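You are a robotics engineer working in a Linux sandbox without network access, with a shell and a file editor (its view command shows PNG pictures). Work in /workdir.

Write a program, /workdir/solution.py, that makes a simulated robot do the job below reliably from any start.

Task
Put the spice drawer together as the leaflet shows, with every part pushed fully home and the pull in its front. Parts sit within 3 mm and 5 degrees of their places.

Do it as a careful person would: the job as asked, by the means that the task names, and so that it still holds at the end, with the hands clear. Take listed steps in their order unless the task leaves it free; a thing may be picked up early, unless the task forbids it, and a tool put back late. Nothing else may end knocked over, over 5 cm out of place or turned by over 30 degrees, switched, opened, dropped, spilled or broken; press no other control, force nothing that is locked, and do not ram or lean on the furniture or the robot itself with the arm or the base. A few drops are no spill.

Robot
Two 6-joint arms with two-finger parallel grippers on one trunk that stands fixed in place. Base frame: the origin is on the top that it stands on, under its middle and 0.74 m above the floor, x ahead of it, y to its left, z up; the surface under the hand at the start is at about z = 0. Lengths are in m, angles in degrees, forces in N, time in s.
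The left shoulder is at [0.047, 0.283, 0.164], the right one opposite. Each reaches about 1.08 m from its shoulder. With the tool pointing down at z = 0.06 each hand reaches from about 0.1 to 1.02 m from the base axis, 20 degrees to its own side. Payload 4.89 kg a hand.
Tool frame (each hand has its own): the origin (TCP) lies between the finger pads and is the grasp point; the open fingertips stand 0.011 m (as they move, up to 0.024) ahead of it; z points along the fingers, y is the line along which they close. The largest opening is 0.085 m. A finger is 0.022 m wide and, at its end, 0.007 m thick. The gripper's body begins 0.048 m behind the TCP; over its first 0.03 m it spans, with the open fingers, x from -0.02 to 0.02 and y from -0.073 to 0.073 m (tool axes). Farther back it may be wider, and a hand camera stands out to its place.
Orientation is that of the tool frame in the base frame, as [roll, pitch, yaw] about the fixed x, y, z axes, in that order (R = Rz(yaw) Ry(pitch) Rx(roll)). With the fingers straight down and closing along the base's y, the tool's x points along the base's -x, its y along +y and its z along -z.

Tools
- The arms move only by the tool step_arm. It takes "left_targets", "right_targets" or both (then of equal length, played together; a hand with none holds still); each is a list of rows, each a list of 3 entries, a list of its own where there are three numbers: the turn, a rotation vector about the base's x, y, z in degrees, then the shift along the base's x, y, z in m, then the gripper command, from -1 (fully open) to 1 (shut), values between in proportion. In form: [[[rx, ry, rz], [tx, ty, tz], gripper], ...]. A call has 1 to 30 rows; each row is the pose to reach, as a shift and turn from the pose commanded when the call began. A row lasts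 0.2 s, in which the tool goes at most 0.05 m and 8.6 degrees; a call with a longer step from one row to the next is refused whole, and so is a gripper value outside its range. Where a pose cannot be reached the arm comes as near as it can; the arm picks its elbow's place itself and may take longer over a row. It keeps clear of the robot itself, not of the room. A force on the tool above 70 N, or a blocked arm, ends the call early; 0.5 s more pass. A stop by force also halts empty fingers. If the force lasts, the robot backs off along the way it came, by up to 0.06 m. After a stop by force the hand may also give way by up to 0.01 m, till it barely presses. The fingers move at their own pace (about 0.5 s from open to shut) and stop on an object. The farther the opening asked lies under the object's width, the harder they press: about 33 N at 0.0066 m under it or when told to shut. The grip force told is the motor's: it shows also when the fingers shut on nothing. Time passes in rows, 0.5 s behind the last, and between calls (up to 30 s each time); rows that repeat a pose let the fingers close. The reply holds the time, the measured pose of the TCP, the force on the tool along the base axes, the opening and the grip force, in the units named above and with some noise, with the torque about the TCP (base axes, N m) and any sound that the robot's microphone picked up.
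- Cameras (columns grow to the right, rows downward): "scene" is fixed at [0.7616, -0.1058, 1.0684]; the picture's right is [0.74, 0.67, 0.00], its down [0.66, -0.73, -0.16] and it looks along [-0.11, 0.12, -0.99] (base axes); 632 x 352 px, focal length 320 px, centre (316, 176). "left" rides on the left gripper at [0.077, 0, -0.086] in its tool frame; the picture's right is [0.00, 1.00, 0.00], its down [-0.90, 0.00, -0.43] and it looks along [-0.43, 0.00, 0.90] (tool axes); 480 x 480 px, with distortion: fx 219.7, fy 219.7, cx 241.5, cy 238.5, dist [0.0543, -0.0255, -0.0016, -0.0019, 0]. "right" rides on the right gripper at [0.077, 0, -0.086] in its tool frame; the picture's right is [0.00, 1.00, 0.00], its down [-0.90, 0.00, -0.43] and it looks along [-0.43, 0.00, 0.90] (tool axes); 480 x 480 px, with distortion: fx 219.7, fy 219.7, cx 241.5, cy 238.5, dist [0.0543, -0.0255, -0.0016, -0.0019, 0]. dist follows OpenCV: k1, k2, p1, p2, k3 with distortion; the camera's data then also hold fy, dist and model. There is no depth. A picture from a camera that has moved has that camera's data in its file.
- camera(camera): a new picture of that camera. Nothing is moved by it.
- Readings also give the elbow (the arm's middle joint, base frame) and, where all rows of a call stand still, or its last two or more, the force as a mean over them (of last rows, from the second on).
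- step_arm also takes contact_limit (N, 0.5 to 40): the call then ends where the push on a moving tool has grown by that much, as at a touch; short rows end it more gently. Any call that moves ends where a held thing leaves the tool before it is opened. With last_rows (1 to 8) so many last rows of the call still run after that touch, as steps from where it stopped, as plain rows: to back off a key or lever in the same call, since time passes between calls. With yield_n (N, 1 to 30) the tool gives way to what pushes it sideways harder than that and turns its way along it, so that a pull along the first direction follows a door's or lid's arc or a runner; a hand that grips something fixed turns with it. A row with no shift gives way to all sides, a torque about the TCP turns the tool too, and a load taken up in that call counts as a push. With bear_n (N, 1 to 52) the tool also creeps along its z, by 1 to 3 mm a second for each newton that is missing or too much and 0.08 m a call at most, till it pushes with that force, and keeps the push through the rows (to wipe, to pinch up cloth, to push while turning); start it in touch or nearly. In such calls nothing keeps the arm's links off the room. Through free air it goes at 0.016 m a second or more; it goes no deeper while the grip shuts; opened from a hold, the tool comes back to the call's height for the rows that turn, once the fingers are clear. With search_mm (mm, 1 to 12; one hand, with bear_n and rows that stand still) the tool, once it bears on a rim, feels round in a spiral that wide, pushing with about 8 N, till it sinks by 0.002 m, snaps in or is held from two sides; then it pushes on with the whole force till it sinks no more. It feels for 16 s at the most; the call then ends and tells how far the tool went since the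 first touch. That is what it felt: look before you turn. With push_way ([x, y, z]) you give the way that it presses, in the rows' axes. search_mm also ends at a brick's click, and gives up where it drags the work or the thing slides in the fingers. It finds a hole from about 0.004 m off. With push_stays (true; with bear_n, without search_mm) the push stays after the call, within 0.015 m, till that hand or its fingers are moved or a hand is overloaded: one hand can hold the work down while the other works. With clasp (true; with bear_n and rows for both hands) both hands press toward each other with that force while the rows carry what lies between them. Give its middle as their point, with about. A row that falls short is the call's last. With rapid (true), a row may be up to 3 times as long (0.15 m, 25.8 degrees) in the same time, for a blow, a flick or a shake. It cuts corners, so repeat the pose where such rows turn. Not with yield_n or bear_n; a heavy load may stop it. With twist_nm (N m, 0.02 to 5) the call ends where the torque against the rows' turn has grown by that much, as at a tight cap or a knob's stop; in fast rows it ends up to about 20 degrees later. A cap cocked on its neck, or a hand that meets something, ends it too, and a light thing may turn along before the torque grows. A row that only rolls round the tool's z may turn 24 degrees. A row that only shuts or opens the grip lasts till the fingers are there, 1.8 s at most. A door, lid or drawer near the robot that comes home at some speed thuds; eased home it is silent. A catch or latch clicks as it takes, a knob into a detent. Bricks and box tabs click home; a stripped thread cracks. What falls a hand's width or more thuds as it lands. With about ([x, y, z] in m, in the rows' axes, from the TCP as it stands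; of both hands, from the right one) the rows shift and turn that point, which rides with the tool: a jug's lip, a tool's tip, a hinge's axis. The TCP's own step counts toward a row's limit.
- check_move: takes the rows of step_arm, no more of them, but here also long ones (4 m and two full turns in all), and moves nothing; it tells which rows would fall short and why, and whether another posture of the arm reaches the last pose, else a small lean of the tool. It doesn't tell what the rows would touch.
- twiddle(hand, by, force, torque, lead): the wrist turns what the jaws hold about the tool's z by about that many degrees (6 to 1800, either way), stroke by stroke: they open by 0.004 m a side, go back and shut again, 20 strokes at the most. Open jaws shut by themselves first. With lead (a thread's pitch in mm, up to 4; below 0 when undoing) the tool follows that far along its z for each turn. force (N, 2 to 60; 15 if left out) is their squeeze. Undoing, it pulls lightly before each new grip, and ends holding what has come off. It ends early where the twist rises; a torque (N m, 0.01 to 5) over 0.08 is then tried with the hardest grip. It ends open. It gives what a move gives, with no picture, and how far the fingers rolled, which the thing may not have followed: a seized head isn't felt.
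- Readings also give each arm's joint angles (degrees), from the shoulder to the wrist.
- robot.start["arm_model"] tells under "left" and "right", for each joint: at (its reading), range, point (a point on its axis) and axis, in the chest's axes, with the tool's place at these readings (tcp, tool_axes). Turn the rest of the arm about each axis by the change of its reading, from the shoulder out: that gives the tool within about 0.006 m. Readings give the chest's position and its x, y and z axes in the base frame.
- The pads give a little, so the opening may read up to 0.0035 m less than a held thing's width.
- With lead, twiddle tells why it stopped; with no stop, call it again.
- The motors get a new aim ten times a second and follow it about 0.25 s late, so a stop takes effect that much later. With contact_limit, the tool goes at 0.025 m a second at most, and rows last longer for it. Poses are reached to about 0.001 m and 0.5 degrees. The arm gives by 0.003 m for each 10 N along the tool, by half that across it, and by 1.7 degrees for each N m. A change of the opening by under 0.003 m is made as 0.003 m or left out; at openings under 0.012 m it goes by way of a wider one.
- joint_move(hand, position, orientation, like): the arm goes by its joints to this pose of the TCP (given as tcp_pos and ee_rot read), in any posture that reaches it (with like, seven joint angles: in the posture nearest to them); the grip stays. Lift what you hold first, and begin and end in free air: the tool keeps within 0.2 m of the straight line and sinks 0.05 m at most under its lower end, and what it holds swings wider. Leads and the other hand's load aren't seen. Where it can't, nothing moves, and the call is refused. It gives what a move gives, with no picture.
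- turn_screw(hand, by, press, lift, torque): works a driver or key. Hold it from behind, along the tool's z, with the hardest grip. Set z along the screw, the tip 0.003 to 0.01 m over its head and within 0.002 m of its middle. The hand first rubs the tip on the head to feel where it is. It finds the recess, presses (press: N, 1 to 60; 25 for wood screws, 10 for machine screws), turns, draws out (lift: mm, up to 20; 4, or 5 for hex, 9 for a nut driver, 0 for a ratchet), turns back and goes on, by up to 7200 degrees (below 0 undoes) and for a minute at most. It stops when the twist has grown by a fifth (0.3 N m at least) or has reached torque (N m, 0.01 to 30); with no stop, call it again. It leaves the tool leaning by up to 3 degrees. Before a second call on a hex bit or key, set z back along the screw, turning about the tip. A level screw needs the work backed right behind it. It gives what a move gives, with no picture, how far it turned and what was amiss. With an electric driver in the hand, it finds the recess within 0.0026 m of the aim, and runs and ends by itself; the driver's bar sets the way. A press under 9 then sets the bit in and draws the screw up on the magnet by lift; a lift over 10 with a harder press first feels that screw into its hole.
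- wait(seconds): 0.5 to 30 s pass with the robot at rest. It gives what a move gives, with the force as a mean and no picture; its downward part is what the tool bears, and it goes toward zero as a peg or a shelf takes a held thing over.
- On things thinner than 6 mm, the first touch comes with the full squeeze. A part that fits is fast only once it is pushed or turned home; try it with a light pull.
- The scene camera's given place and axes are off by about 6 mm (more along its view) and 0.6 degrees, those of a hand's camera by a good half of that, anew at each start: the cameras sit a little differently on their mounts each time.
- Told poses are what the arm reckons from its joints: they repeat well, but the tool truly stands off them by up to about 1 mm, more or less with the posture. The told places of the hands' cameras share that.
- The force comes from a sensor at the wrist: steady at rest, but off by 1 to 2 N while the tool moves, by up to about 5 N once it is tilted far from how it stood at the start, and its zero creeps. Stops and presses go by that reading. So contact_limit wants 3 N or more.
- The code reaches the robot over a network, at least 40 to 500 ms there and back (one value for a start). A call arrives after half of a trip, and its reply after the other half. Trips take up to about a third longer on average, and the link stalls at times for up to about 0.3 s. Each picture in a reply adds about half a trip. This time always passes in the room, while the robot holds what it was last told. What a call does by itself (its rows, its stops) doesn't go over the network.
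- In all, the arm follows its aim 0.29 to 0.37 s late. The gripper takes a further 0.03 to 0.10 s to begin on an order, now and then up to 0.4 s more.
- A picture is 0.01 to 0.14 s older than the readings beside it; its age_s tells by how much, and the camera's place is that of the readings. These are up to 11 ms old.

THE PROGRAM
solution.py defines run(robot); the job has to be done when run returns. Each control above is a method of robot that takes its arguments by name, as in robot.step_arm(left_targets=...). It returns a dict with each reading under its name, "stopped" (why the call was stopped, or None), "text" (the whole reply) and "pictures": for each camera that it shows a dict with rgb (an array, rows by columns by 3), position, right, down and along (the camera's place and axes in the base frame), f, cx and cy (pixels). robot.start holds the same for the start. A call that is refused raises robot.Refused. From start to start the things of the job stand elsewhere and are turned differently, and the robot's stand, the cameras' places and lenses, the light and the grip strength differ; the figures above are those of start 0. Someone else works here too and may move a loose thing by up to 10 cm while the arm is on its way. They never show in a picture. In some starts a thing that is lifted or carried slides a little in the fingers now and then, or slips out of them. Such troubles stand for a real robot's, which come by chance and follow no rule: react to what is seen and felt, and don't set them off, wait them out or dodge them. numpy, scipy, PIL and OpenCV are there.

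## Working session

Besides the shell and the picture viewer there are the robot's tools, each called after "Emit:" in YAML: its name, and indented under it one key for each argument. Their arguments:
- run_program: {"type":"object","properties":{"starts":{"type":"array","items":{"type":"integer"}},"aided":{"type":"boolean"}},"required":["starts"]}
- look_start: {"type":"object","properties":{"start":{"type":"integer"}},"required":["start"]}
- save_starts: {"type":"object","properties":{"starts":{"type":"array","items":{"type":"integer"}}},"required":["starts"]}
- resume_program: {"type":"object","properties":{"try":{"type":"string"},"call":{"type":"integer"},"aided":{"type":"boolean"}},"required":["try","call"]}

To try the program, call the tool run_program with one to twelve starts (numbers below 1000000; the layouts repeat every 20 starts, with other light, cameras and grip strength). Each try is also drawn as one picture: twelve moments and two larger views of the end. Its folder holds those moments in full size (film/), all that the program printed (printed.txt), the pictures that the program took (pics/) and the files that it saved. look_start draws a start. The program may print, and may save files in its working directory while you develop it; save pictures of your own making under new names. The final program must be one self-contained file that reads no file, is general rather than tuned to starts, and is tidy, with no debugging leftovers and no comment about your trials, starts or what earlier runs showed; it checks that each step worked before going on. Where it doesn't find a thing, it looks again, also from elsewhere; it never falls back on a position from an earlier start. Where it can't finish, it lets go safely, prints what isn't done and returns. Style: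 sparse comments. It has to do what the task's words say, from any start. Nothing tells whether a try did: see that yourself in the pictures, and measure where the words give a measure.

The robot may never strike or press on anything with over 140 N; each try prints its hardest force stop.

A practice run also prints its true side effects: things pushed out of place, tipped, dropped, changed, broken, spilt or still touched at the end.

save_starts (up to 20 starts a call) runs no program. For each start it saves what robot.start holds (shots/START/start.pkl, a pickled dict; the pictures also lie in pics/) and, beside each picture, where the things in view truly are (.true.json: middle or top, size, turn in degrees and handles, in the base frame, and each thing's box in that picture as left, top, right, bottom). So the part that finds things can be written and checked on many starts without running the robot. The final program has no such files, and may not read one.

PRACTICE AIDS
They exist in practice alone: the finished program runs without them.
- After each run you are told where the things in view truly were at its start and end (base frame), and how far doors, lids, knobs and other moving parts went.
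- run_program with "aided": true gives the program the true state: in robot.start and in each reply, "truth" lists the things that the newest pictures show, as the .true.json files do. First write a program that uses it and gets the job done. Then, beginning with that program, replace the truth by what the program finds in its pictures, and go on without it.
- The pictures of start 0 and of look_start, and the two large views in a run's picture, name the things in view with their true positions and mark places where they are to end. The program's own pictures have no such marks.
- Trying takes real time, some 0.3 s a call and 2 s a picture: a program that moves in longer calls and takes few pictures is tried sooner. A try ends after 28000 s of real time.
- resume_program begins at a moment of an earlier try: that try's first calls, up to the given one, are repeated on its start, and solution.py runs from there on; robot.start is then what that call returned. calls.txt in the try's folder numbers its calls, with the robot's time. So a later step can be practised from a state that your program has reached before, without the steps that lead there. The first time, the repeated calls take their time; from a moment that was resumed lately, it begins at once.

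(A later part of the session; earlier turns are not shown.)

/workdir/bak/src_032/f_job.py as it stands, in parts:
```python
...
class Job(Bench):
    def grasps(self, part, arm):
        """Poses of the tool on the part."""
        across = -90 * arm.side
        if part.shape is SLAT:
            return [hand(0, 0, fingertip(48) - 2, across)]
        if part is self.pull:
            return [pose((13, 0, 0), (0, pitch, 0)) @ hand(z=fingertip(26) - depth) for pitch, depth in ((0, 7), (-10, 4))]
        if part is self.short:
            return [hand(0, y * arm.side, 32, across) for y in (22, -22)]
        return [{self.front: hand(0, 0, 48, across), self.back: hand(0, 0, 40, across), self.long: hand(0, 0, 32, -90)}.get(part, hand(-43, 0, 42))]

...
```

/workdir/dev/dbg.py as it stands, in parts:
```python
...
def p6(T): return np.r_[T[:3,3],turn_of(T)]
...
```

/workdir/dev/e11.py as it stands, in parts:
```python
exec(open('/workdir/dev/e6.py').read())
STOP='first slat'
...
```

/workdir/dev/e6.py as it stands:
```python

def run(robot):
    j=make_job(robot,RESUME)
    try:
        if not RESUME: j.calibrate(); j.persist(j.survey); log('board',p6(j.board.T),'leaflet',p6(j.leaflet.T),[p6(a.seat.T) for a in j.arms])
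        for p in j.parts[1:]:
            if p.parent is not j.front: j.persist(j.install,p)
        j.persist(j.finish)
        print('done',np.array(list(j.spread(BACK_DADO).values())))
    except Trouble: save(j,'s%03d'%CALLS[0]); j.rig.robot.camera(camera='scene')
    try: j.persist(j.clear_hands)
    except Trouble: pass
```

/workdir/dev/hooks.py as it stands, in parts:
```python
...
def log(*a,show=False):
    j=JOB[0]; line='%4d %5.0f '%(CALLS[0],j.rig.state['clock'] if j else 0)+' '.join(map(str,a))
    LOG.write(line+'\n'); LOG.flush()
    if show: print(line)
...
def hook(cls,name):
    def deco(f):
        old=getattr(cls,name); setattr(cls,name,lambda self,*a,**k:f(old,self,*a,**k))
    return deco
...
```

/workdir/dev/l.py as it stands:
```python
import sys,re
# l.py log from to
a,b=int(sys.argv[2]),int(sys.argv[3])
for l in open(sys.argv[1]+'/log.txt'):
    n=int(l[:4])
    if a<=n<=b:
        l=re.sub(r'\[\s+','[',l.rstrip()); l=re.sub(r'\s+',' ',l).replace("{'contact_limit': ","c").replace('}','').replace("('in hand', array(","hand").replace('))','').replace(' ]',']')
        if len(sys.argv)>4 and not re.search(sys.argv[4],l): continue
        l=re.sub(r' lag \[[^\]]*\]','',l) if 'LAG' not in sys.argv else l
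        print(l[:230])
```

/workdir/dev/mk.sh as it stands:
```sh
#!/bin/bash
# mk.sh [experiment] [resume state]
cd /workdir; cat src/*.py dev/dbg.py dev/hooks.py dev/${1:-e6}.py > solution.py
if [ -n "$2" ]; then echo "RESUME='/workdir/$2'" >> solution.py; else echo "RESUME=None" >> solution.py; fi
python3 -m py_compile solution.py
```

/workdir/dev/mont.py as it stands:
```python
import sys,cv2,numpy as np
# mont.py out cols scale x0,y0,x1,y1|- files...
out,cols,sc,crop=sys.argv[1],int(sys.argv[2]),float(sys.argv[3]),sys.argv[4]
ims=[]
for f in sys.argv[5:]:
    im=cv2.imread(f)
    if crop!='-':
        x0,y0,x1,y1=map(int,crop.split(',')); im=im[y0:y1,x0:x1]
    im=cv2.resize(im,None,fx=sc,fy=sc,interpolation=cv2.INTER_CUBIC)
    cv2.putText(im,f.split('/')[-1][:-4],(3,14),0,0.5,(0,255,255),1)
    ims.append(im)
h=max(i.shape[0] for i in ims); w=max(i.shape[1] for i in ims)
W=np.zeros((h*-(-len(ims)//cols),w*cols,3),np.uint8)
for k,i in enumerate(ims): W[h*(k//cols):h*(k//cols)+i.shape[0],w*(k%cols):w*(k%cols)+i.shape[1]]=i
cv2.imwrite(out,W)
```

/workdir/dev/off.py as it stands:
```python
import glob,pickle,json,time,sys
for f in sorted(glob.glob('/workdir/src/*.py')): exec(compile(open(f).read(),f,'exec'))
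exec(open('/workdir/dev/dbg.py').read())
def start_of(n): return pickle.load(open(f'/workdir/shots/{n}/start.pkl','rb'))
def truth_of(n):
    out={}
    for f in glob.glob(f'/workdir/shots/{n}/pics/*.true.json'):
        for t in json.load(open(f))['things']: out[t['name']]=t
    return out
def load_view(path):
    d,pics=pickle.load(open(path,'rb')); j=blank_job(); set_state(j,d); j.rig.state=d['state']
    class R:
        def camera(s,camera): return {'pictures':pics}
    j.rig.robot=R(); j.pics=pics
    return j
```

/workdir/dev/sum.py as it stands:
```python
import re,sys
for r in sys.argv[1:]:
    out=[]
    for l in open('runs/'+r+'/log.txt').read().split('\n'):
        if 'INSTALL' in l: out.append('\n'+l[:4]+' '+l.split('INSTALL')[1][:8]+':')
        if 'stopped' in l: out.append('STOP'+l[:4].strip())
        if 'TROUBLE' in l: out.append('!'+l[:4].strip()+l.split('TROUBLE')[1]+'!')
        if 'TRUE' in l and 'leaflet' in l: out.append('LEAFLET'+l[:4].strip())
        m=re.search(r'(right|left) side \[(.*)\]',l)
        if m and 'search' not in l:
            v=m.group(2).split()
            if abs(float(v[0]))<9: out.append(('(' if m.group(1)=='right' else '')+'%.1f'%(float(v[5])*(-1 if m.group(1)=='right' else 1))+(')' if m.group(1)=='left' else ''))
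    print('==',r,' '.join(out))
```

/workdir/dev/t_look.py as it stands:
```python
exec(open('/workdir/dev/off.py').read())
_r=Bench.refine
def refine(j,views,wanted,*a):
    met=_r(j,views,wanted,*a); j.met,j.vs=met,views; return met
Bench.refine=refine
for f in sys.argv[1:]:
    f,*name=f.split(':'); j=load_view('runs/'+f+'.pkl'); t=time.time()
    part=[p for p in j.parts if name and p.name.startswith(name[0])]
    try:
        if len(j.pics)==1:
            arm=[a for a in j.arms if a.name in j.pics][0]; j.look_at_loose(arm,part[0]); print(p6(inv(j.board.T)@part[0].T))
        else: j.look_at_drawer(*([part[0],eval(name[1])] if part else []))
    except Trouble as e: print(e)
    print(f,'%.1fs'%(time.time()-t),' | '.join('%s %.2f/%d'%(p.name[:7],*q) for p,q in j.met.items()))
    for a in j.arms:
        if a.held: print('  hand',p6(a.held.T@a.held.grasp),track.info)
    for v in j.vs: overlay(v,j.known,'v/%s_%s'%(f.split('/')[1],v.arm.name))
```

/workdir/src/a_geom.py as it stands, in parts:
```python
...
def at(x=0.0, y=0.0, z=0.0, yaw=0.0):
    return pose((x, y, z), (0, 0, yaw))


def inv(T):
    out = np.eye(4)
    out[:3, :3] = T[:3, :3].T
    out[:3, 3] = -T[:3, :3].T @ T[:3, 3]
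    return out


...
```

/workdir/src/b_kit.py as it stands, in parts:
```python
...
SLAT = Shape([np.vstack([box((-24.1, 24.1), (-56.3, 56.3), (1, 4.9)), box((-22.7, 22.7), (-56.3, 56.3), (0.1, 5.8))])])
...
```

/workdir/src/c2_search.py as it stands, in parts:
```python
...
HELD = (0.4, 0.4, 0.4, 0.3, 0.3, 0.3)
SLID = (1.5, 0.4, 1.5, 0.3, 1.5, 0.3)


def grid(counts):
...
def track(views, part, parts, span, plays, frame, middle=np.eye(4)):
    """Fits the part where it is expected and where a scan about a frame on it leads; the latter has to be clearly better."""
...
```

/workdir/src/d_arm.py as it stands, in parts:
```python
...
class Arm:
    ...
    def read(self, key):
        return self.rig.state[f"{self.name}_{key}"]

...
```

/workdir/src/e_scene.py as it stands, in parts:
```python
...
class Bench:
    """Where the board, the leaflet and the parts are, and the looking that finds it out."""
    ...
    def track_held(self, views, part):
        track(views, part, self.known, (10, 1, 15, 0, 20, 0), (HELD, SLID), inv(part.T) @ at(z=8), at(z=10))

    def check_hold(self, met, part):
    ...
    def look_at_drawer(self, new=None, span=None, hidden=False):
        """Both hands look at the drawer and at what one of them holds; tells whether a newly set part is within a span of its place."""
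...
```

```bash
cd /workdir; python3 dev/sum.py $(ls runs | grep ^038); grep -h NEAR runs/038*/log.txt | awk '$5<-3' | cut -c1-140 | head -30
```

```text
== 038_start104 
  23  right s: (0.2 
  44  left si: (0.1 (0.1 (-0.0 0.1) 
  71  first s: (0.0 -0.1) (-0.0 0.1) (1.7 -1.0) STOP97 (1.2 -0.6) 
 100  second : (1.3 -0.7) (1.2 -0.5) (-0.6 1.7) STOP129 (-0.1 1.2) 
 132  third s: (-0.1 1.1) (-0.1 1.1) (0.9 0.1) (0.8 -0.0) (1.0 -0.0) STOP166 (0.9 0.1) STOP172 (0.8 0.1) 
 175  back 0: (0.8 0.1) (0.8 0.0) 
 198  long di: (0.7 0.0) (0.8 -0.0) 
 219  short d: (0.8 0.0) (0.9 -0.0) 
 240  pull 0: (0.7 0.0) (0.9 -0.0) STOP257 (0.4 0.5) (0.2 0.6) 
 270  finish : (0.3 0.6) (0.3 0.5) (0.2 0.0)
== 038_start86 
  23  right s: (0.5 
  56  left si: (0.4 (0.3 0.5) 
  77  first s: (0.5 0.4) (0.3 0.4) (-1.1 1.7) STOP100 (-0.7 1.5) (0.3 -0.3) 
 112  second : (-0.2 -0.3) (-0.4 -0.0) (0.5 -0.1) (0.1 0.1) 
 144  third s: (0.0 0.1) (0.0 0.1) (-0.1 0.6) STOP169 (-0.1 0.5) 
 172  back 0: (-0.2 0.6) (-0.3 0.7) 
 195  long di: (-0.4 0.7) (-0.2 0.6) (-0.0 0.4) 
 222  short d: (0.0 0.5) (0.1 0.5) (0.1 0.6) 
 249  pull 0: (-0.0 0.5) (0.1 0.5) STOP266 (-0.1 0.7) (-0.1 0.6) 
 279  finish : (-0.0 0.7) (0.1 0.7) (0.0 0.3)
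== 038_start87 
  23  right s: STOP46 (0.3 
  56  left si: (0.2 (-0.2 -0.3) 
  79  first s: (0.0 -0.5) (-0.3 -0.2) (-0.0 0.8) (0.0 -0.0) 
 108  second : (0.4 -0.5) (-0.0 -0.3) (0.7 -0.3) (0.0 0.1) 
 136  third s: (0.1 0.0) (-0.0 0.1) (0.3 0.2) (-0.0 0.2) 
 163  back 0: (0.0 0.2) (-0.1 0.3) 
 183  long di: !191 the long divider slipped out of the fingers! STOP191 
 191  long di: (-0.1 0.3) (-0.0 0.2) (0.2 0.1) 
 239  short d: !247 the short divider slipped out of the fingers! STOP247 
 247  short d: (0.2 0.1) (0.3 0.1) (0.2 0.5) 
 295  pull 0: (0.2 0.2) (0.1 0.3) STOP312 (0.1 0.6) (0.1 0.6) 
 325  finish : (-0.1 0.7) (-0.1 0.7) (-0.1 0.3)
== 038_start92 
  23  right s: LEAFLET31 (0.6 
  43  left si: (0.5 (0.7 0.1) 
  64  first s: (0.4 0.1) (0.5 0.1) (0.4 0.3) (0.1 -0.0) 
  93  second : (-0.3 -0.0) (-0.0 -0.1) (1.6 -0.9) (0.9 -0.0) 
 121  third s: (1.1 -0.6) (0.8 -0.0) (2.0 -0.6) STOP146 (1.7 -0.6) 
 149  back 0: (1.9 -0.8) (0.1 -0.4) (-0.0 -0.4) (0.2 0.2) (0.0 0.3) (0.0 0.4) 
 194  long di: (-0.0 0.3) (-0.1 0.3) 
 215  short d: (-0.1 0.4) (-0.2 0.5) 
 236  pull 0: (-0.1 0.4) LEAFLET248 (-0.2 0.4) STOP253 (-0.1 0.3) (-0.0 0.3) 
 266  finish : (0.2 -0.0)
  31   100 NEAR leaflet -11 link 1 row 13/17 (end -11) [451.   234.   207.    -0.   169.14 -61.56]
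  44   124 NEAR leaflet -11 link 1 row 1/14 (end 42) [ 451.    234.    207.      0.   -169.14   61.56]
 134   322 NEAR leaflet -7 link 1 row 16/16 (end -7) [602.    49.    57.   121.48 123.43 -11.7 ]
 135   324 NEAR leaflet -6 link 1 row 1/6 (end -5) [598.67  49.    57.   121.48 123.43 -11.7 ]
 245   551 NEAR leaflet -16 link 1 row 16/18 (end -16) [545.   180.   184.    -2.21 168.65 -61.38]
 248   558 NEAR leaflet -16 link 1 row 1/18 (end 13) [545.   180.   184.    -2.21 168.65 -61.38]
 264   587 NEAR leaflet -15 link 1 row 17/19 (end -15) [537.   180.   184.    -2.94 168.48 -61.32]
 267   593 NEAR leaflet -15 link 1 row 1/15 (end 42) [537.   180.   184.    -2.94 168.48 -61.32]
```

```bash
cd /workdir; cp -r src bak/src_038; python3 dev/l.py runs/038_start87 186 226 | grep -v -E "^ ?[0-9]+ [0-9]+ (front|right side|left side|first|second|third|back) " | cut -c1-210 | head -60;  python3 dev/l.py runs/038_start87 246 284 "TRUE|search|CHOOSE|look|divider"| cut -c1-210
```

```text
 186 442 look 34 long divider 0.90/165
 186 442 long divider [-50.52 301.1 9.05 0.04 -0.09 179.81]
 187 444 l 1 at [499.9 346. 85.7] F [0.3 -0.7 0.9] M [0.1 0.04 0.] w 30.0
 188 447 l 10 c6 at [500.5 346. 40.9] F [0.3 -0.4 1.3] M [0.06 0.04 0.02] w 30.0
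 189 448 l 1 at [500.4 346. 40.8] F [0. -0.7 1.1] M [0.1 0.01 0.02] w 6.0
 190 448 TRUE long cherry divider [500. 345. 43.] yaw 90.0 tilt 0
 190 450 l 2 at [499.6 345.9 56.8] F [0.5 -0.7 0.4] M [0.1 0.08 0.] w 6.0 part [299.21 45.89 4.97 0.01 -0.14 90.97]
 191 450 TRUE long cherry divider [512. 254. 27.] yaw 62.0 tilt 0
 191 452 TROUBLE the long divider slipped out of the fingers
 191 452 l 16 at [520.1 189.2 150.] F [-0.1 0. 0.5] M [0. 0. 0.] w 0.0 heard: thud stopped in row 10 (left hand): the held thing left the tool; the commanded pose is now the measured one
 191 452 SAVED s191
 191 452 INSTALL long divider 1
 192 454 l 1 at [520.1 189.2 149.9] F [-0.2 0.4 0.4] M [-0.06 -0.01 0.01] w 0.0
 194 459 l 16 at [329.6 239.8 640.1] F [0.2 0. 0.5] M [0. 0.03 0.] w 0.0
 195 463 l 18 at [550.1 295. 175.3] F [0.2 -0.1 0.5] M [0.01 0.04 0.02] w 0.0
 197 468 l 17 at [539.9 294.6 174.8] F [0.4 -0.2 0.] M [0.04 0.06 0.01] w 0.0
 199 472 l 10 at [560.1 114.7 150.] F [-1.3 -1.6 0.6] M [0.18 -0.14 0.12] w 0.0
 201 476 l 17 at [550. 174.6 174.9] F [-0.3 -1.1 -0.2] M [0.16 -0.04 0.] w 0.0
 203 481 l 15 at [329.9 240.2 640.] F [0.7 -0.2 0.2] M [0.03 0.11 0.] w 0.0
 204 482 r 1 at [329.9 -239.7 639.9] F [-0.5 0.1 -0.1] M [0.04 -0.08 0.01] w 0.0
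 206 488 r 18 at [549.3 -205. 175.3] F [-0.6 0.2 0.3] M [-0.01 -0.07 0.03] w 0.0
 208 493 r 17 at [540.6 -205. 175.1] F [-0.4 -0.2 0.1] M [0.08 -0.04 0.03] w 0.0
 210 496 r 10 at [559.7 -25.3 150.2] F [-1.2 -0.4 -0.1] M [0.09 -0.14 -0.13] w 0.0
 212 501 r 17 at [550.1 -84.8 175.1] F [-0.3 0.1 0.2] M [0. -0.01 0.01] w 0.0
 213 501 search long divider 0.87 [-38.48 209.64 9.14 0.09 -0.03 151.85] mid [511.69 254.15 26.78]
 214 536 r 16 at [330. -240.1 640.2] F [-0.8 -0.5 0.6] M [0.06 -0.09 0.] w 0.0
 215 541 l 19 at [577.8 147.1 119.3] F [-2.1 -2.2 0.7] M [0.26 -0.24 0.2] w 0.0
 216 546 r 20 at [573.8 -54.9 119.2] F [-2. -0.2 0.2] M [0.01 -0.23 -0.2] w 0.0
 218 546 look 43 front 0.91/440 | right side 0.91/576 | left side 0.91/584 | first slat 0.96/70 | second slat 0.99/73 | third slat 0.99/53 | back 0.88/204
 218 546 CHOOSE long divider left [-0. 0. 32. 127.28 127.28 -0.] 6 False strain 0
 219 552 r 17 at [329.7 -239.8 639.8] F [-0.3 -0.1 0.] M [0.03 0.01 0.04] w 0.0
 220 556 l 15 at [511.9 254. 96.] F [0.1 -0.6 0.7] M [0.09 0.02 0.] w 30.0
 221 556 look 44 long divider 0.97/166
 221 556 long divider [-38.64 210.37 9.1 0.07 -0.06 151.76]
 222 558 l 1 at [511.4 255.3 84.8] F [0. -0.2 0.4] M [0.02 0. 0.02] w 30.0
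 223 561 l 10 c6 at [512.2 254.9 40.5] F [-0.6 -0.1 0.1] M [0.01 -0.08 0.01] w 30.0
 224 562 l 1 at [512.2 255. 39.3] F [-0.4 -0.4 0.4] M [0.04 -0.06 0.02] w 6.0
 225 562 TRUE long cherry divider [511. 254. 44.] yaw 62.0 tilt 0
 225 564 l 2 at [511.8 254.9 56.3] F [0. -0.9 0.4] M [0.14 -0.01 0.] w 6.0 part [207.89 31.83 6.07 -0.04 -0.09 62.96]
 226 564 TRUE long cherry divider [537. 46. 118.] yaw -1.0 tilt 0
 226 567 l 12 at [538. 46.3 130.2] F [-0.4 -0.5 0.3] M [0.07 -0.05 0.] w 6.0 part [-0.25 0.84 80.43 0.14 0.27 0.56]
 246 609 TRUE short cherry divider [561. 335. 43.] yaw 90.0 tilt 0
 247 612 TROUBLE the short divider slipped out of the fingers
 247 612 INSTALL short divider 1
 269 661 search short divider 0.88 [9.88 291.53 9.24 0.01 -0.01 0.28] mid [560.12 335.98 26.83]
 274 705 look 56 front 0.84/397 | right side 0.92/577 | left side 0.92/591 | first slat 0.78/26 | second slat 0.91/27 | third slat 0.97/16 | back 0.97/230 | long divider 0.95/463
 274 705 long divider [-0.34 0.19 0. -0.08 -0.12 0.21]
 274 705 CHOOSE short divider left [0. 22. 32. 127.28 127.28 -0.] 6 False strain 0
 277 717 look 57 short divider 0.88/155
 277 717 short divider [9.26 291.75 9.21 -0.01 0.01 -179.59]
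 282 725 TRUE short cherry divider [539. 46. 112.] yaw -91.0 tilt 0
```

View /workdir/runs/038_start87/film.png

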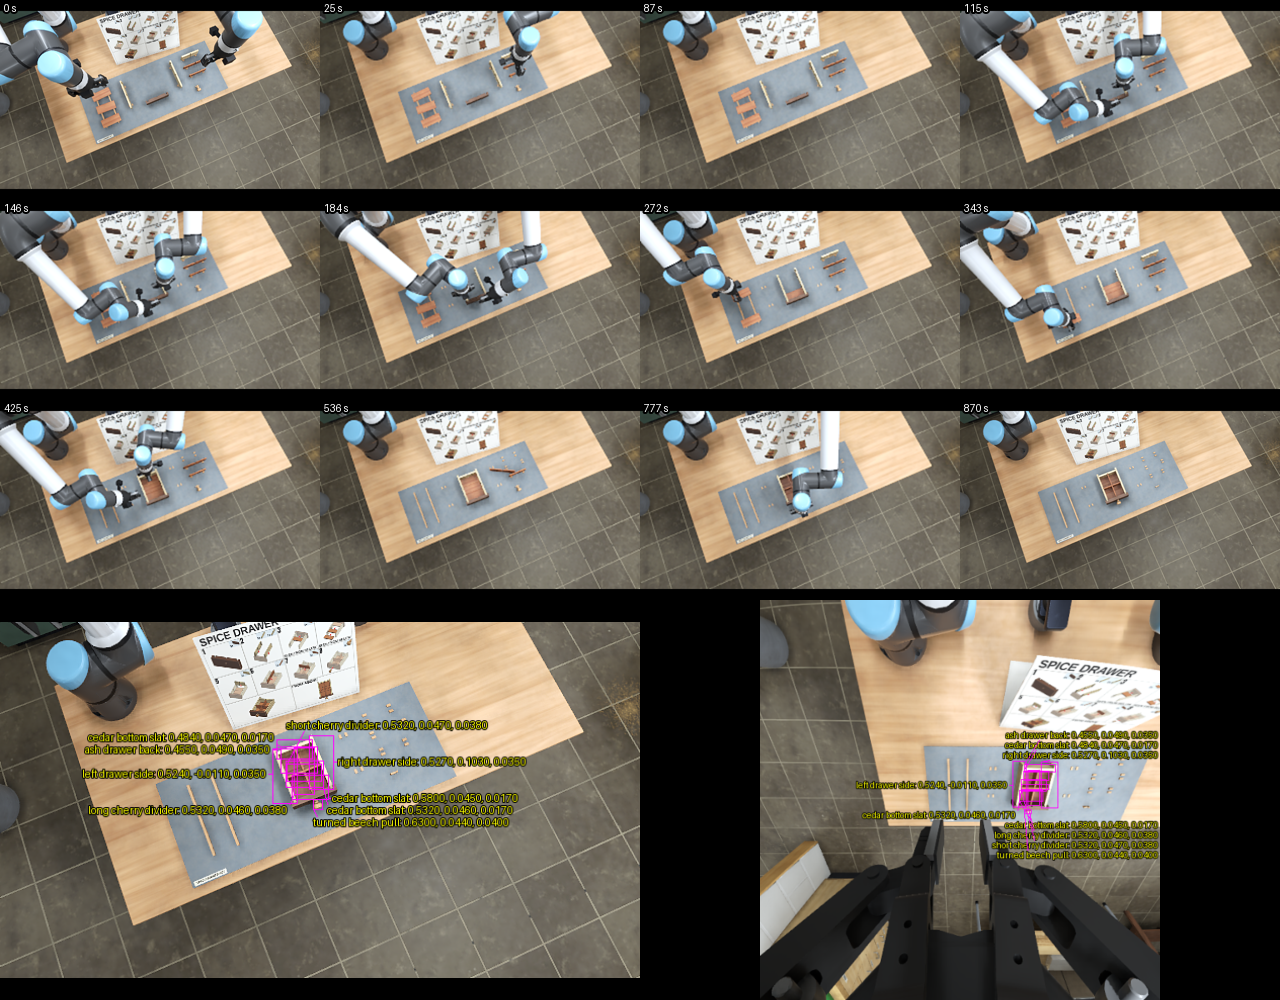

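```bash
cd /workdir; grep -H -E "held thing left|slid in the" runs/*/log.txt | sed -e 's/  */ /g' -e 's/lag.*w / w /' | cut -c1-220; echo; for f in $(grep -l "held thing left" runs/*/log.txt); do grep -B4 "held thing left" $f | grep -E "TRUE" | sed -e 's/  */ /g'; done; ls -d runs/0[23]*_start* | wc -l
```

```text
runs/031_start41/log.txt: 242 457 l 29 at [559. 299.8 150.2]  w the measured one
runs/031_start43/log.txt: 50 126 r 7 at [563. -84.8 150.5]  w the measured one
runs/032_start46/log.txt: 319 621 l 13 {'contact_limit': 10} at [367.1 -58.5 44.3]  w the measured one
runs/032_start47/log.txt: 52 135 r 7 at [564.5 -12.8 147.8]  w the measured one
runs/033_start74/log.txt: 181 454 TROUBLE the long divider has slid in the fingers
runs/033_start74/log.txt: 245 612 l 28 at [555.1 261.6 150.4]  w the measured one
runs/035_start72/log.txt: 30 93 r 7 at [513.4 137.7 150.1]  w the measured one
runs/038_start87/log.txt: 191 452 l 16 at [520.1 189.2 150. ]  w the measured one
runs/038_start87/log.txt: 247 612 l 28 at [560.7 306.5 150.1]  w the measured one

 241 454 TRUE short cherry divider [560. 335. 44.] yaw 90.0 tilt 0
 49 124 TRUE left drawer side [ 521. -116. 51.] yaw 90.0 tilt 0
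 51 132 TRUE left drawer side [ 521. -113. 51.] yaw 90.0 tilt 0
 52 133 TRUE left drawer side [522. -79. 35.] yaw 90.0 tilt 0
 244 607 TRUE short cherry divider [560. 335. 43.] yaw 90.0 tilt 0
 245 609 TRUE short cherry divider [599. 309. 12.] yaw 83.0 tilt 90
 29 90 TRUE right drawer side [471. 204. 51.] yaw 90.0 tilt 0
 30 91 TRUE right drawer side [473. 233. 17.] yaw -90.0 tilt 96
 190 448 TRUE long cherry divider [500. 345. 43.] yaw 90.0 tilt 0
 191 450 TRUE long cherry divider [512. 254. 27.] yaw 62.0 tilt 0
 246 609 TRUE short cherry divider [561. 335. 43.] yaw 90.0 tilt 0
49
```

```bash
cd /workdir; cat > dev/e12.py <<'E'
exec(open('/workdir/dev/e6.py').read())
DROP=dict(p=1.0,done=set(),armed=None,rng=None,only=None)
@hook(Job,'present')
def _(old,j,part,*a):
    if DROP['rng'] is None: DROP['rng']=np.random.default_rng(int(np.asarray(j.rig.robot.start['pictures']['left']['rgb'],int).sum()) if j.rig.robot.start.get('pictures') else 1)
    if part.name not in DROP['done'] and (DROP['only'] is None or part.name in DROP['only']):
        DROP['done'].add(part.name)
        if DROP['rng'].random()<DROP['p']: DROP['armed']=part.parent
    old(j,part,*a)
@hook(Arm,'rows')
def _(old,a,poses):
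    rows=old(a,poses)
    if DROP['armed'] is a and len(poses)>6:
        DROP['armed']=None
        r=rows[a.name+'_targets']; k=int(DROP['rng'].integers(4,max(5,len(r)-2)))
        log('FORCED DROP',a.held.name,'row',k,len(r),p6(poses[k]))
        for row in r[k:k+2]: row[2]=max(-1,1-2*(a.held_width+25)/85)
        del r[k+5:]; del poses[k+5:]
    return rows
E
python3 - <<'E'
s=open('/workdir/dev/e12.py').read().replace("exec(open('/workdir/dev/e6.py').read())",open('/workdir/dev/e6.py').read())
open('/workdir/dev/e12.py','w').write(s)
E
dev/mk.sh e12
```

```text
(no output)
```

Emit:
run_program:
  starts: [100,101]
  aided: true

```text
start 100: the program ran to its end; ended at 705 s after 252 calls; force stops 0; side effects: none; picture: runs/039_start100/film.png
truly, at the start (base frame, m): left drawer side middle [0.521, -0.115, 0.035], turned 90.0 degrees; right drawer side middle [0.521, 0.205, 0.035], turned 90.0 degrees; cedar bottom slat middle [0.455, -0.255, 0.021], turned 93.0 degrees; cedar bottom slat middle [0.54, -0.255, 0.021], turned 88.0 degrees; cedar bottom slat middle [0.625, -0.255, 0.021], turned 92.0 degrees; ash drawer back middle [0.44, 0.335, 0.035], turned 90.0 degrees; long cherry divider middle [0.5, 0.345, 0.027], turned 90.0 degrees; short cherry divider middle [0.56, 0.335, 0.027], turned 90.0 degrees; turned beech pull middle [0.649, 0.301, 0.022], turned 90.0 degrees; walnut drawer front middle [0.614, 0.045, 0.038], turned 90.0 degrees; spice drawer kit board middle [0.55, 0.045, 0.011], turned 90.0 degrees; spice drawer leaflet middle [0.231, 0.133, 0.133], turned 81.0 degrees
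truly, at the end (base frame, m): left drawer side middle [0.526, -0.012, 0.035], turned 90.0 degrees; right drawer side middle [0.526, 0.102, 0.035], turned 90.0 degrees; cedar bottom slat middle [0.455, -0.255, 0.021], turned 93.0 degrees; cedar bottom slat middle [0.518, -0.213, 0.021], turned 88.0 degrees; cedar bottom slat middle [0.625, -0.255, 0.021], turned 92.0 degrees; ash drawer back middle [0.44, 0.335, 0.035], turned 90.0 degrees; long cherry divider middle [0.5, 0.345, 0.027], turned 90.0 degrees; short cherry divider middle [0.56, 0.335, 0.027], turned 90.0 degrees; turned beech pull middle [0.649, 0.301, 0.022], turned 92.0 degrees
  31    93 TROUBLE the right side slipped out of the fingers
  78   225 TROUBLE the left side slipped out of the fingers
 130   373 TROUBLE the first slat slipped out of the fingers
 153   443 TROUBLE the first slat lies so that it can't be taken
 177   505 TROUBLE the first slat lies so that it can't be taken
 201   568 TROUBLE the first slat lies so that it can't be taken
 225   631 TROUBLE the first slat lies so that it can't be taken
 249   694 TROUBLE the first slat lies so that it can't be taken

start 101: the program ran to its end; ended at 801 s after 311 calls; force stops 0; side effects: none; picture: runs/039_start101/film.png
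truly, at the start (base frame, m): left drawer side middle [0.521, -0.115, 0.035], turned 90.0 degrees; right drawer side middle [0.521, 0.205, 0.035], turned 90.0 degrees; cedar bottom slat middle [0.455, -0.255, 0.021], turned 93.0 degrees; cedar bottom slat middle [0.54, -0.255, 0.021], turned 88.0 degrees; cedar bottom slat middle [0.625, -0.255, 0.021], turned 92.0 degrees; ash drawer back middle [0.44, 0.335, 0.035], turned 90.0 degrees; long cherry divider middle [0.5, 0.345, 0.027], turned 90.0 degrees; short cherry divider middle [0.56, 0.335, 0.027], turned 90.0 degrees; turned beech pull middle [0.649, 0.301, 0.022], turned 90.0 degrees; walnut drawer front middle [0.614, 0.045, 0.038], turned 90.0 degrees; spice drawer kit board middle [0.55, 0.045, 0.011], turned 90.0 degrees
truly, at the end (base frame, m): left drawer side middle [0.557, -0.153, 0.017], turned -79.0 degrees; right drawer side middle [0.536, -0.052, 0.019], turned -135.0 degrees; cedar bottom slat middle [0.455, -0.255, 0.021], turned 93.0 degrees; cedar bottom slat middle [0.459, -0.074, 0.015], turned 95.0 degrees; cedar bottom slat middle [0.625, -0.255, 0.021], turned 92.0 degrees; ash drawer back middle [0.44, 0.335, 0.035], turned 90.0 degrees; long cherry divider middle [0.5, 0.345, 0.027], turned 90.0 degrees; short cherry divider middle [0.56, 0.335, 0.027], turned 90.0 degrees; turned beech pull middle [0.649, 0.301, 0.022], turned 94.0 degrees
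  31    92 TROUBLE the right side slipped out of the fingers
  78   222 TROUBLE the left side slipped out of the fingers
 130   368 TROUBLE the first slat slipped out of the fingers
 192   492 TROUBLE the drawer is not as it was
 236   608 TROUBLE the drawer is not as it was
 260   669 TROUBLE the drawer is not as it was
 284   730 TROUBLE the drawer is not as it was
 308   791 TROUBLE the drawer is not as it was
```

```bash
cd /workdir; for r in runs/039*; do echo == $r; python3 dev/l.py $r 0 2000 "FORCED|TROUBLE|search|CHOOSE|INSTALL" | awk '$1>22' | cut -c1-150; done
```

```text
== runs/039_start100
 23 59 search right side 0.90 [54.43 160.22 8.8 -0.09 0. -0.] mid [521.57 204.71 34.98]
 23 59 search left side 0.89 [54.22 -160.04 8.99 -0.01 0.04 0.05] mid [521.93 -115.66 35.09]
 23 59 search long divider 0.91 [-50.1 300.34 8.78 -0.02 -0.01 0.03] mid [499.78 344.75 26.87]
 23 59 search front 0.94 [64.32 -0.18 8.86 -0.04 -0.01 -0.05] mid [614.73 44.44 37.98]
 23 59 search back 0.87 [-110.28 290.48 8.76 -0.01 0.04 -0.07] mid [439.64 334.78 34.8]
 23 59 search first slat 0.89 [-9.52 -300.42 17.88 -0.08 0.03 -2.1] mid [541.42 -255.94 20.82]
 23 59 search second slat 0.89 [-95.41 -300.5 17.86 -0.1 -0.04 2.94] mid [455.52 -256.17 20.81]
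 23 59 search third slat 0.85 [76.21 -300.34 17.83 -0.08 -0.11 -177.77] mid [627.15 -255.7 20.77]
 23 59 search short divider 0.92 [10.2 290.32 8.75 -0.03 -0.06 -0.11] mid [560.09 334.84 26.84]
 23 59 search pull 0.80 [99.36 256.22 21.81 -0.02 -0. -0.54] mid [649.33 300.89 22.03]
 23 59 INSTALL right side 0
 23 59 CHOOSE right side left [-43. 0. 42. 0. 180. 0.] 10 False strain 0
 30 91 FORCED DROP right side row 4 7 [564. 136.33 150. 0.52 180. 0.]
 31 93 TROUBLE the right side slipped out of the fingers
 31 93 INSTALL right side 1
 49 135 search right side 0.91 [55.85 134.26 8.84 -0.07 -0.04 -1.28] mid [523.12 180.6 34.93]
 49 135 CHOOSE right side left [-43. -0. 42. 0. 180. 0.] 10 False strain 0
 70 207 INSTALL left side 0
 70 207 CHOOSE left side right [-43. 0. 42. -0. 180. 0.] 10 False strain 0
 77 223 FORCED DROP left side row 4 7 [564. -47. 150. 0. 180. 0.]
 78 225 TROUBLE the left side slipped out of the fingers
 78 225 INSTALL left side 1
 96 267 search left side 0.89 [56.39 -132.81 9.07 0.05 0.01 1.5] mid [524.2 -90.55 35.06]
 101 311 CHOOSE left side right [-43. 0. 42. -0. 180. 0.] 10 False strain 0
 122 352 INSTALL first slat 0
 122 352 CHOOSE first slat right [0. 0. 18.6 -127.28 127.28 0.] 48 False strain 0
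 129 370 FORCED DROP first slat row 4 15 [509.56 -187.56 150. -125.54 129. -0.]
 130 373 TROUBLE the first slat slipped out of the fingers
 130 373 INSTALL first slat 1
 148 415 search first slat 0.87 [-31.78 -258.62 17.79 -9.58 1.56 -2.22] mid [519.32 -213.67 20.6]
 153 443 TROUBLE the first slat lies so that it can't be taken
 153 443 INSTALL first slat 2
 177 505 TROUBLE the first slat lies so that it can't be taken
 177 505 INSTALL first slat 3
 201 568 TROUBLE the first slat lies so that it can't be taken
 201 568 INSTALL first slat 4
 225 631 TROUBLE the first slat lies so that it can't be taken
 225 631 INSTALL first slat 5
 249 694 TROUBLE the first slat lies so that it can't be taken
 249 694 TROUBLE the first slat lies so that it can't be taken
== runs/039_start101
 23 58 search right side 0.88 [54.23 159.32 8.98 -0.06 -0.03 0.02] mid [520.65 205.54 35.08]
 23 58 search left side 0.85 [54.72 -160.15 9.32 -0.03 -0.01 -0.05] mid [521.3 -113.84 35.09]
 23 58 search long divider 0.88 [-49.91 299.75 8.69 -0.04 -0.02 0.02] mid [499.45 345.98 26.86]
 23 58 search front 0.92 [64.95 -0.63 9.08 -0.03 -0.06 -0.05] mid [614.44 45.65 37.92]
 23 58 search back 0.88 [-110.16 289.79 8.67 -0.03 0.01 0.01] mid [439.22 335.99 34.86]
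 23 58 search first slat 0.86 [-9.8 -299.68 18.25 -0.13 -0.04 -2.] mid [539.83 -253.43 20.82]
 23 58 search second slat 0.86 [-95.51 -299.92 18.17 0.16 -0.2 -176.97] mid [454.12 -253.71 20.85]
 23 58 search third slat 0.82 [75.47 -299.61 18.35 -0.09 -0.04 2.31] mid [625.1 -253.32 20.81]
 23 58 search short divider 0.93 [10.32 290. 8.74 -0.08 -0.07 -0.22] mid [559.67 336.28 26.82]
 23 58 search pull 0.78 [99.3 255.14 21.95 -0.06 -0.08 -0.24] mid [648.68 301.44 22.03]
 23 58 INSTALL right side 0
 23 58 CHOOSE right side left [-43. 0. 42. 0. 180. 0.] 10 False strain 0
 30 90 FORCED DROP right side row 4 7 [563. 137. 150. 0. 180. -0.]
 31 92 TROUBLE the right side slipped out of the fingers
 31 92 INSTALL right side 1
 49 134 search right side 0.91 [57.2 126.92 9.16 -0.12 -0.09 -1.38] mid [523.75 175.05 35.04]
 49 134 CHOOSE right side left [-43. 0. 42. 0. 180. 0.] 10 False strain 0
 70 205 INSTALL left side 0
 70 205 CHOOSE left side right [-43. 0. 42. -0. 180. 0.] 10 False strain 0
 77 220 FORCED DROP left side row 4 7 [563.33 -47. 150. 0.52 180. 0.]
 78 222 TROUBLE the left side slipped out of the fingers
 78 222 INSTALL left side 1
 96 264 search left side 0.84 [55.75 -131.64 9.41 -0.02 -0.08 0.85] mid [522.45 -86.78 35.07]
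 101 308 CHOOSE left side right [-43. -0. 42. -0. 180. 0.] 10 False strain 0
 122 346 INSTALL first slat 0
 122 346 CHOOSE first slat right [0. -0. 18.6 -127.28 127.28 0.] 48 False strain 0
 129 364 FORCED DROP first slat row 8 15 [447.33 -54.33 150. 126.45 -127.93 0.18]
 130 368 TROUBLE the first slat slipped out of the fingers
 130 368 INSTALL first slat 1
 148 409 search first slat 0.83 [-91.87 -119.08 12.25 6.93 -3.4 -176.36] mid [457.57 -72.92 15.1]
 153 430 CHOOSE first slat left [-0. 0. 21.11 127.28 127.28 -0.] 48 False strain 0
 192 492 TROUBLE the drawer is not as it was
 192 492 INSTALL first slat 2
 231 566 search front 0.88 [26.94 -0.33 9.18 -0.07 -0.1 0.02] mid [576.54 45.81 37.95]
 236 608 TROUBLE the drawer is not as it was
 236 608 INSTALL first slat 3
 260 669 TROUBLE the drawer is not as it was
 260 669 INSTALL first slat 4
 284 730 TROUBLE the drawer is not as it was
 284 730 INSTALL first slat 5
 308 791 TROUBLE the drawer is not as it was
 308 791 TROUBLE the drawer is not as it was
```

```bash
cd /workdir; python3 dev/l.py runs/039_start101 129 193 | grep -v -E "^ ?[0-9]+ [0-9]+ [lr] 1[5-9] at" | cut -c1-220 | tail -62
```

```text
 164 455 look 45 front 0.90/59 | right side 0.87/440 | left side 0.85/186 | first slat 0.75/248
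 164 455 front [62.61 -1.67 9.26 -0.04 -0.07 -0.35]
 164 455 right side [-0.35 0.29 -0.04 0.15 0.07 0.07]
 164 455 left side [-0.18 -0.52 0.01 0.14 -0.01 -0.61]
 164 455 first slat hand[1.25, -0.25, -0.04, -0.12, -0.12, 0.]
 166 462 r 6 at [638. 44.1 40.9] F [0.5 -0.2 0.4] M [0.02 0.06 -0.02] w 0.0
 168 462 look 46 front 0.76/144 | right side 0.84/448 | left side 0.88/159 | first slat 0.67/163
 168 462 front [63.31 -1.59 9.29 -0.02 -0.01 -0.11]
 168 462 right side [-0.32 1.13 0.02 0.07 0.11 -0.09]
 168 462 left side [-0.09 -0.03 0.02 -0.1 0.01 -0.55]
 168 462 first slat hand[1.51, -0.21, -0.17, -0.01, -0.21, 0.04]
 169 462 TRUE cedar bottom slat [407. 46. 17.] yaw 86.0 tilt 4
 169 465 l 4 at [406.9 43.1 34.8] F [0. 0.1 -0.5] M [-0.01 0. -0.03] w 48.0 part [-172.83 1.26 0.18 0.02 0.38 -3.42]
 170 465 TRUE cedar bottom slat [417. 46. 17.] yaw 90.0 tilt 4
 170 468 l 23 c9 at [416.9 43.3 34.8] F [-0.4 0.6 -0.1] M [-0.05 0.01 -0.04] w 48.0 part [-162.89 1.46 0.15 0.02 0.28 0.08] stopped in row 11 (left hand): the force on the tool changed by as much as was asked; the comman
 172 468 look 47 front 0.76/144 | right side 0.81/458 | left side 0.88/164 | first slat 0.54/171
 172 468 front [67.08 -2.09 9.31 -0.01 0.01 -0.17]
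 172 468 right side [-0.11 1.11 0.04 0.01 0.11 -0.71]
 172 468 left side [-0.05 0.1 -0.01 -0.06 0.05 -0.5]
 172 468 first slat hand[1.74, -0.26, -0.18, 0.15, -0.25, 0.14]
 173 471 l 3 at [411. 43.2 35.4] F [0.5 0. -0.1] M [0.01 0.06 -0.04] w 48.0 part [-172.23 2.24 0.39 0.5 0.14 0.07]
 174 471 TRUE cedar bottom slat [455. -255. 21.] yaw 93.0 tilt 0
 176 472 look 48 front 0.76/144 | right side 0.84/439 | left side 0.87/165 | first slat 0.56/177
 176 472 front [67.2 -2. 9.28 -0.03 -0.03 -0.17]
 176 472 right side [-0.16 1.09 0.03 0.05 0.13 -0.74]
 176 472 left side [0.02 0.09 -0. -0.07 -0. -0.54]
 176 472 first slat hand[1.89, -0.19, -0.28, 0.26, -0.34, 0.11]
 177 474 l 3 at [410.6 45. 35.1] F [0.5 0.1 -0.7] M [0. 0.07 -0.05] w 48.0 part [-172.74 3.84 0.58 0.25 0.38 -3.4]
 178 474 TRUE cedar bottom slat [625. -255. 21.] yaw 92.0 tilt 0
 178 477 l 22 c9 at [419.8 44.2 34.6] F [-1.3 0.5 -0.3] M [-0.09 -0.06 -0.03] w 48.0 part [-163.77 3.06 0.05 0.25 0.69 -0.09] stopped in row 9 (left hand): the force on the tool changed by as much as was asked; the comma
 180 477 look 49 front 0.73/144 | right side 0.80/458 | left side 0.88/166 | first slat 0.54/169
 180 477 front [69.87 -2.34 9.3 -0. 0. -0.31]
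 180 477 right side [-0.06 1.08 0.05 0. 0.14 -0.73]
 180 477 left side [0.02 0.14 -0.03 -0.05 0.02 -0.5]
 180 477 first slat hand[1.95, -0.14, -0.3 , 0.43, -0.41, 0.11]
 181 479 l 3 at [414.1 44.9 34.5] F [0.3 0.1 -0.7] M [-0.02 0.04 -0.03] w 48.0 part [-171.85 3.35 -0.11 -0.27 0.22 0.04]
 184 480 look 50 front 0.76/144 | right side 0.81/443 | left side 0.86/165 | first slat 0.56/181
 184 480 front [69.78 -2.45 9.3 -0.02 -0.03 -0.23]
 184 480 right side [-0.13 1.25 0.04 0.03 0.13 -0.79]
 184 480 left side [-0.04 0.12 -0.01 -0.06 -0.01 -0.6]
 184 480 first slat hand[1.94, -0.08, -0.32, 0.6 , -0.39, 0.11]
 185 483 l 3 at [412.3 45.4 35.4] F [0. 0.4 -0.3] M [-0.04 0. -0.04] w 48.0 part [-173.05 4.27 1.14 0.23 -0.58 -3.46]
 186 483 TRUE cedar bottom slat [443. 47. 18.] yaw 90.0 tilt 3
 186 487 l 23 c9 at [443.1 44.1 35.5] F [0.1 0.4 0.] M [-0.06 0.01 -0.05] w 48.0 part [-142.5 3.12 1.12 0.26 -0.17 -0.25] stopped in row 18 (left hand): the force on the tool changed by as much as was asked; the commande
 188 487 look 51 front 0.73/144 | right side 0.84/447 | left side 0.86/184 | first slat 0.55/143
 188 487 front [71.48 -2.6 9.32 -0.02 -0.01 -0.51]
 188 487 right side [-0.09 0.87 0.04 0.05 0.12 -0.89]
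 188 487 left side [0.37 0.13 -0.01 -0.02 0.04 -0.39]
 188 487 first slat hand[1.87, -0.03, -0.42, 0.69, -0.29, 0.11]
 189 487 TRUE left drawer side [505. -12. 35.] yaw 90.0 tilt 0
 189 487 TRUE right drawer side [505. 103. 35.] yaw 89.0 tilt 0
 189 487 TRUE walnut drawer front [594. 45. 38.] yaw 90.0 tilt 0
 189 491 l 6 at [415.5 44.1 35.9] F [1.6 0.4 -0.8] M [-0.01 0.02 -0.05] w 48.0 part [-171.93 2.24 1.43 0.36 0.12 0.53]
 192 492 look 52 front 0.09/123 | right side 0.24/440 | left side 0.56/149 | first slat 0.50/158
 192 492 front [57.38 -0.99 9.36 -0.09 -0.23 -1.84]
 192 492 right side [0.21 0.04 -0.01 -0.07 -0.06 -0.86]
 192 492 left side [-0.23 0.85 0.02 -0.09 -0.04 0.86]
 192 492 first slat hand[1.71, 0.02, -0.43, 0.77, -0.5 , 0.08]
 192 492 TROUBLE the drawer is not as it was
 192 492 SAVED s192
 192 492 INSTALL first slat 2
 193 495 r 3 at [681.9 43. 150.8] F [0.3 0.1 0.2] M [-0.03 0.04 -0.02] w 0.0
```

```bash
cd /workdir; python3 - <<'E'
def sub(f,a,b):
    s=open(f).read(); assert s.count(a)==1,(f,a,s.count(a)); open(f,'w').write(s.replace(a,b))
sub('src/e_scene.py','''        track(views, part, self.known, (10, 1, 15, 0, 20, 0), (HELD, SLID), inv(part.T) @ at(z=8), at(z=10))
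''','''        if part.shape is SLAT:
            track(views, part, self.known, (10, 1, 3, 8, 15, 0), (ROCKED, ROCKED), inv(part.T) @ at(z=part.grasp[2, 3] - 3))
        else:
            track(views, part, self.known, (10, 1, 15, 0, 20, 0), (HELD, SLID), inv(part.T) @ at(z=8), at(z=10))
''')
sub('src/c2_search.py','SLID = (1.5, 0.4, 1.5, 0.3, 1.5, 0.3)\n','SLID = (1.5, 0.4, 1.5, 0.3, 1.5, 0.3)\nROCKED = (1.5, 0.4, 1.5, 1.5, 1.5, 0.3)\n')
E
sed -i 's/,track.info)/)/' dev/t_look.py; python3 dev/t_look.py 039_start101/v045 039_start101/v046 039_start101/v049; python3 dev/mont.py v/m.jpg 2 0.8 - v/v045_left.jpg v/v045_right.jpg
```

```text
039_start101/v045 0.9s front 0.88/59 | right s 0.87/444 | left si 0.86/187 | first s 0.94/247
  hand [ 1.49  1.21 -0.44  3.83 -0.42  0.07]
039_start101/v046 0.6s front 0.77/143 | right s 0.84/449 | left si 0.91/160 | first s 0.93/166
  hand [ 1.91  1.24 -0.49  3.81 -0.64  0.05]
039_start101/v049 0.7s front 0.74/144 | right s 0.80/454 | left si 0.85/168 | first s 0.82/171
  hand [ 1.96  1.16 -0.5   3.84 -0.66  0.07]
```

View /workdir/v/m.jpg

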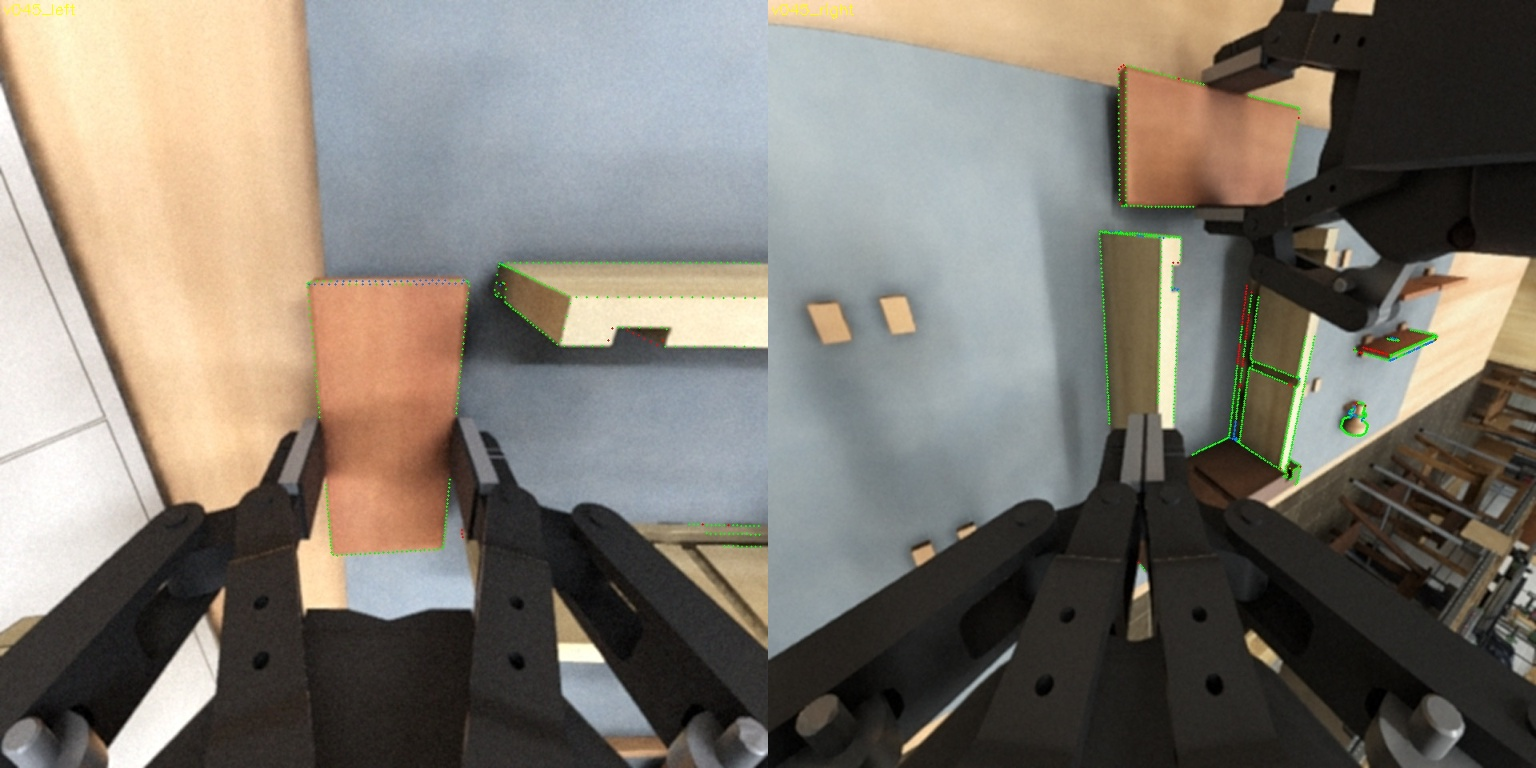

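```bash
cd /workdir; cat > dev/t_roll.py <<'E'
exec(open('/workdir/dev/off.py').read())
from multiprocessing import Pool
_r=Bench.refine
def refine(j,views,wanted,*a):
    met=_r(j,views,wanted,*a); j.met=met; return met
Bench.refine=refine
def one(f):
    j=load_view(f); held=[a.held for a in j.arms if a.held]
    if len(j.pics)<2 or not held or held[0].shape is not SLAT: return
    p=held[0]; before=p6(p.T@p.grasp)
    try: j.look_at_drawer()
    except Trouble as e: return f,str(e)
    return f[5:],before,p6(p.T@p.grasp),round(j.met[p][0],2)
fs=sorted(glob.glob('runs/038*/v*.pkl')+glob.glob('runs/035*/v*.pkl'))
R=[r for r in Pool(2).map(one,fs) if r]
print([r for r in R if len(r)==2])
R=[r for r in R if len(r)==4]
A=np.array([r[2] for r in R]); B=np.array([r[1] for r in R]); print(len(A),'mean',A.mean(0),'sd',A.std(0),'max',np.abs(A).max(0),'\nold',B.mean(0),B.std(0),np.abs(B).max(0))
for r in sorted(R,key=lambda r:-abs(r[2][3]))[:6]: print(*r)
E
OMP_NUM_THREADS=1 python3 dev/t_roll.py
```

```text
[]
65 mean [-0.25  0.28 -0.11 -0.06 -0.01 -0.02] sd [0.56 0.59 0.48 0.25 0.3  0.11] max [1.5  1.43 1.37 0.73 1.26 0.32] 
old [-0.28  0.37  0.02 -0.03 -0.02 -0.02] [0.52 0.65 0.45 0.14 0.25 0.11] [1.5  2.1  1.22 0.36 0.56 0.33]
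038_start92/v027.pkl [ 0.2  -0.28  0.4  -0.22 -0.56 -0.11] [ 0.23 -0.42  0.36 -0.73 -0.52 -0.15] 0.83
035_start81/v023.pkl [-0.17  1.54  0.5   0.2  -0.26 -0.02] [-0.25  1.31  0.98  0.69 -0.16 -0.06] 0.62
038_start92/v026.pkl [ 0.39  0.28  0.18 -0.12 -0.01 -0.08] [ 0.31 -0.41  0.3  -0.66 -0.54 -0.11] 0.78
035_start81/v019.pkl [-0.82  1.11 -0.53 -0.02  0.11  0.07] [-0.83  0.95 -0.51 -0.51  0.09  0.1 ] 0.86
035_start84/v028.pkl [-0.5   1.32  0.23 -0.26 -0.19 -0.01] [-0.53  1.23  0.19 -0.46 -0.08  0.03] 0.91
035_start81/v018.pkl [-0.55  2.1  -0.24  0.24 -0.15 -0.19] [-0.87  0.97 -0.5  -0.42  0.1   0.08] 0.89
```

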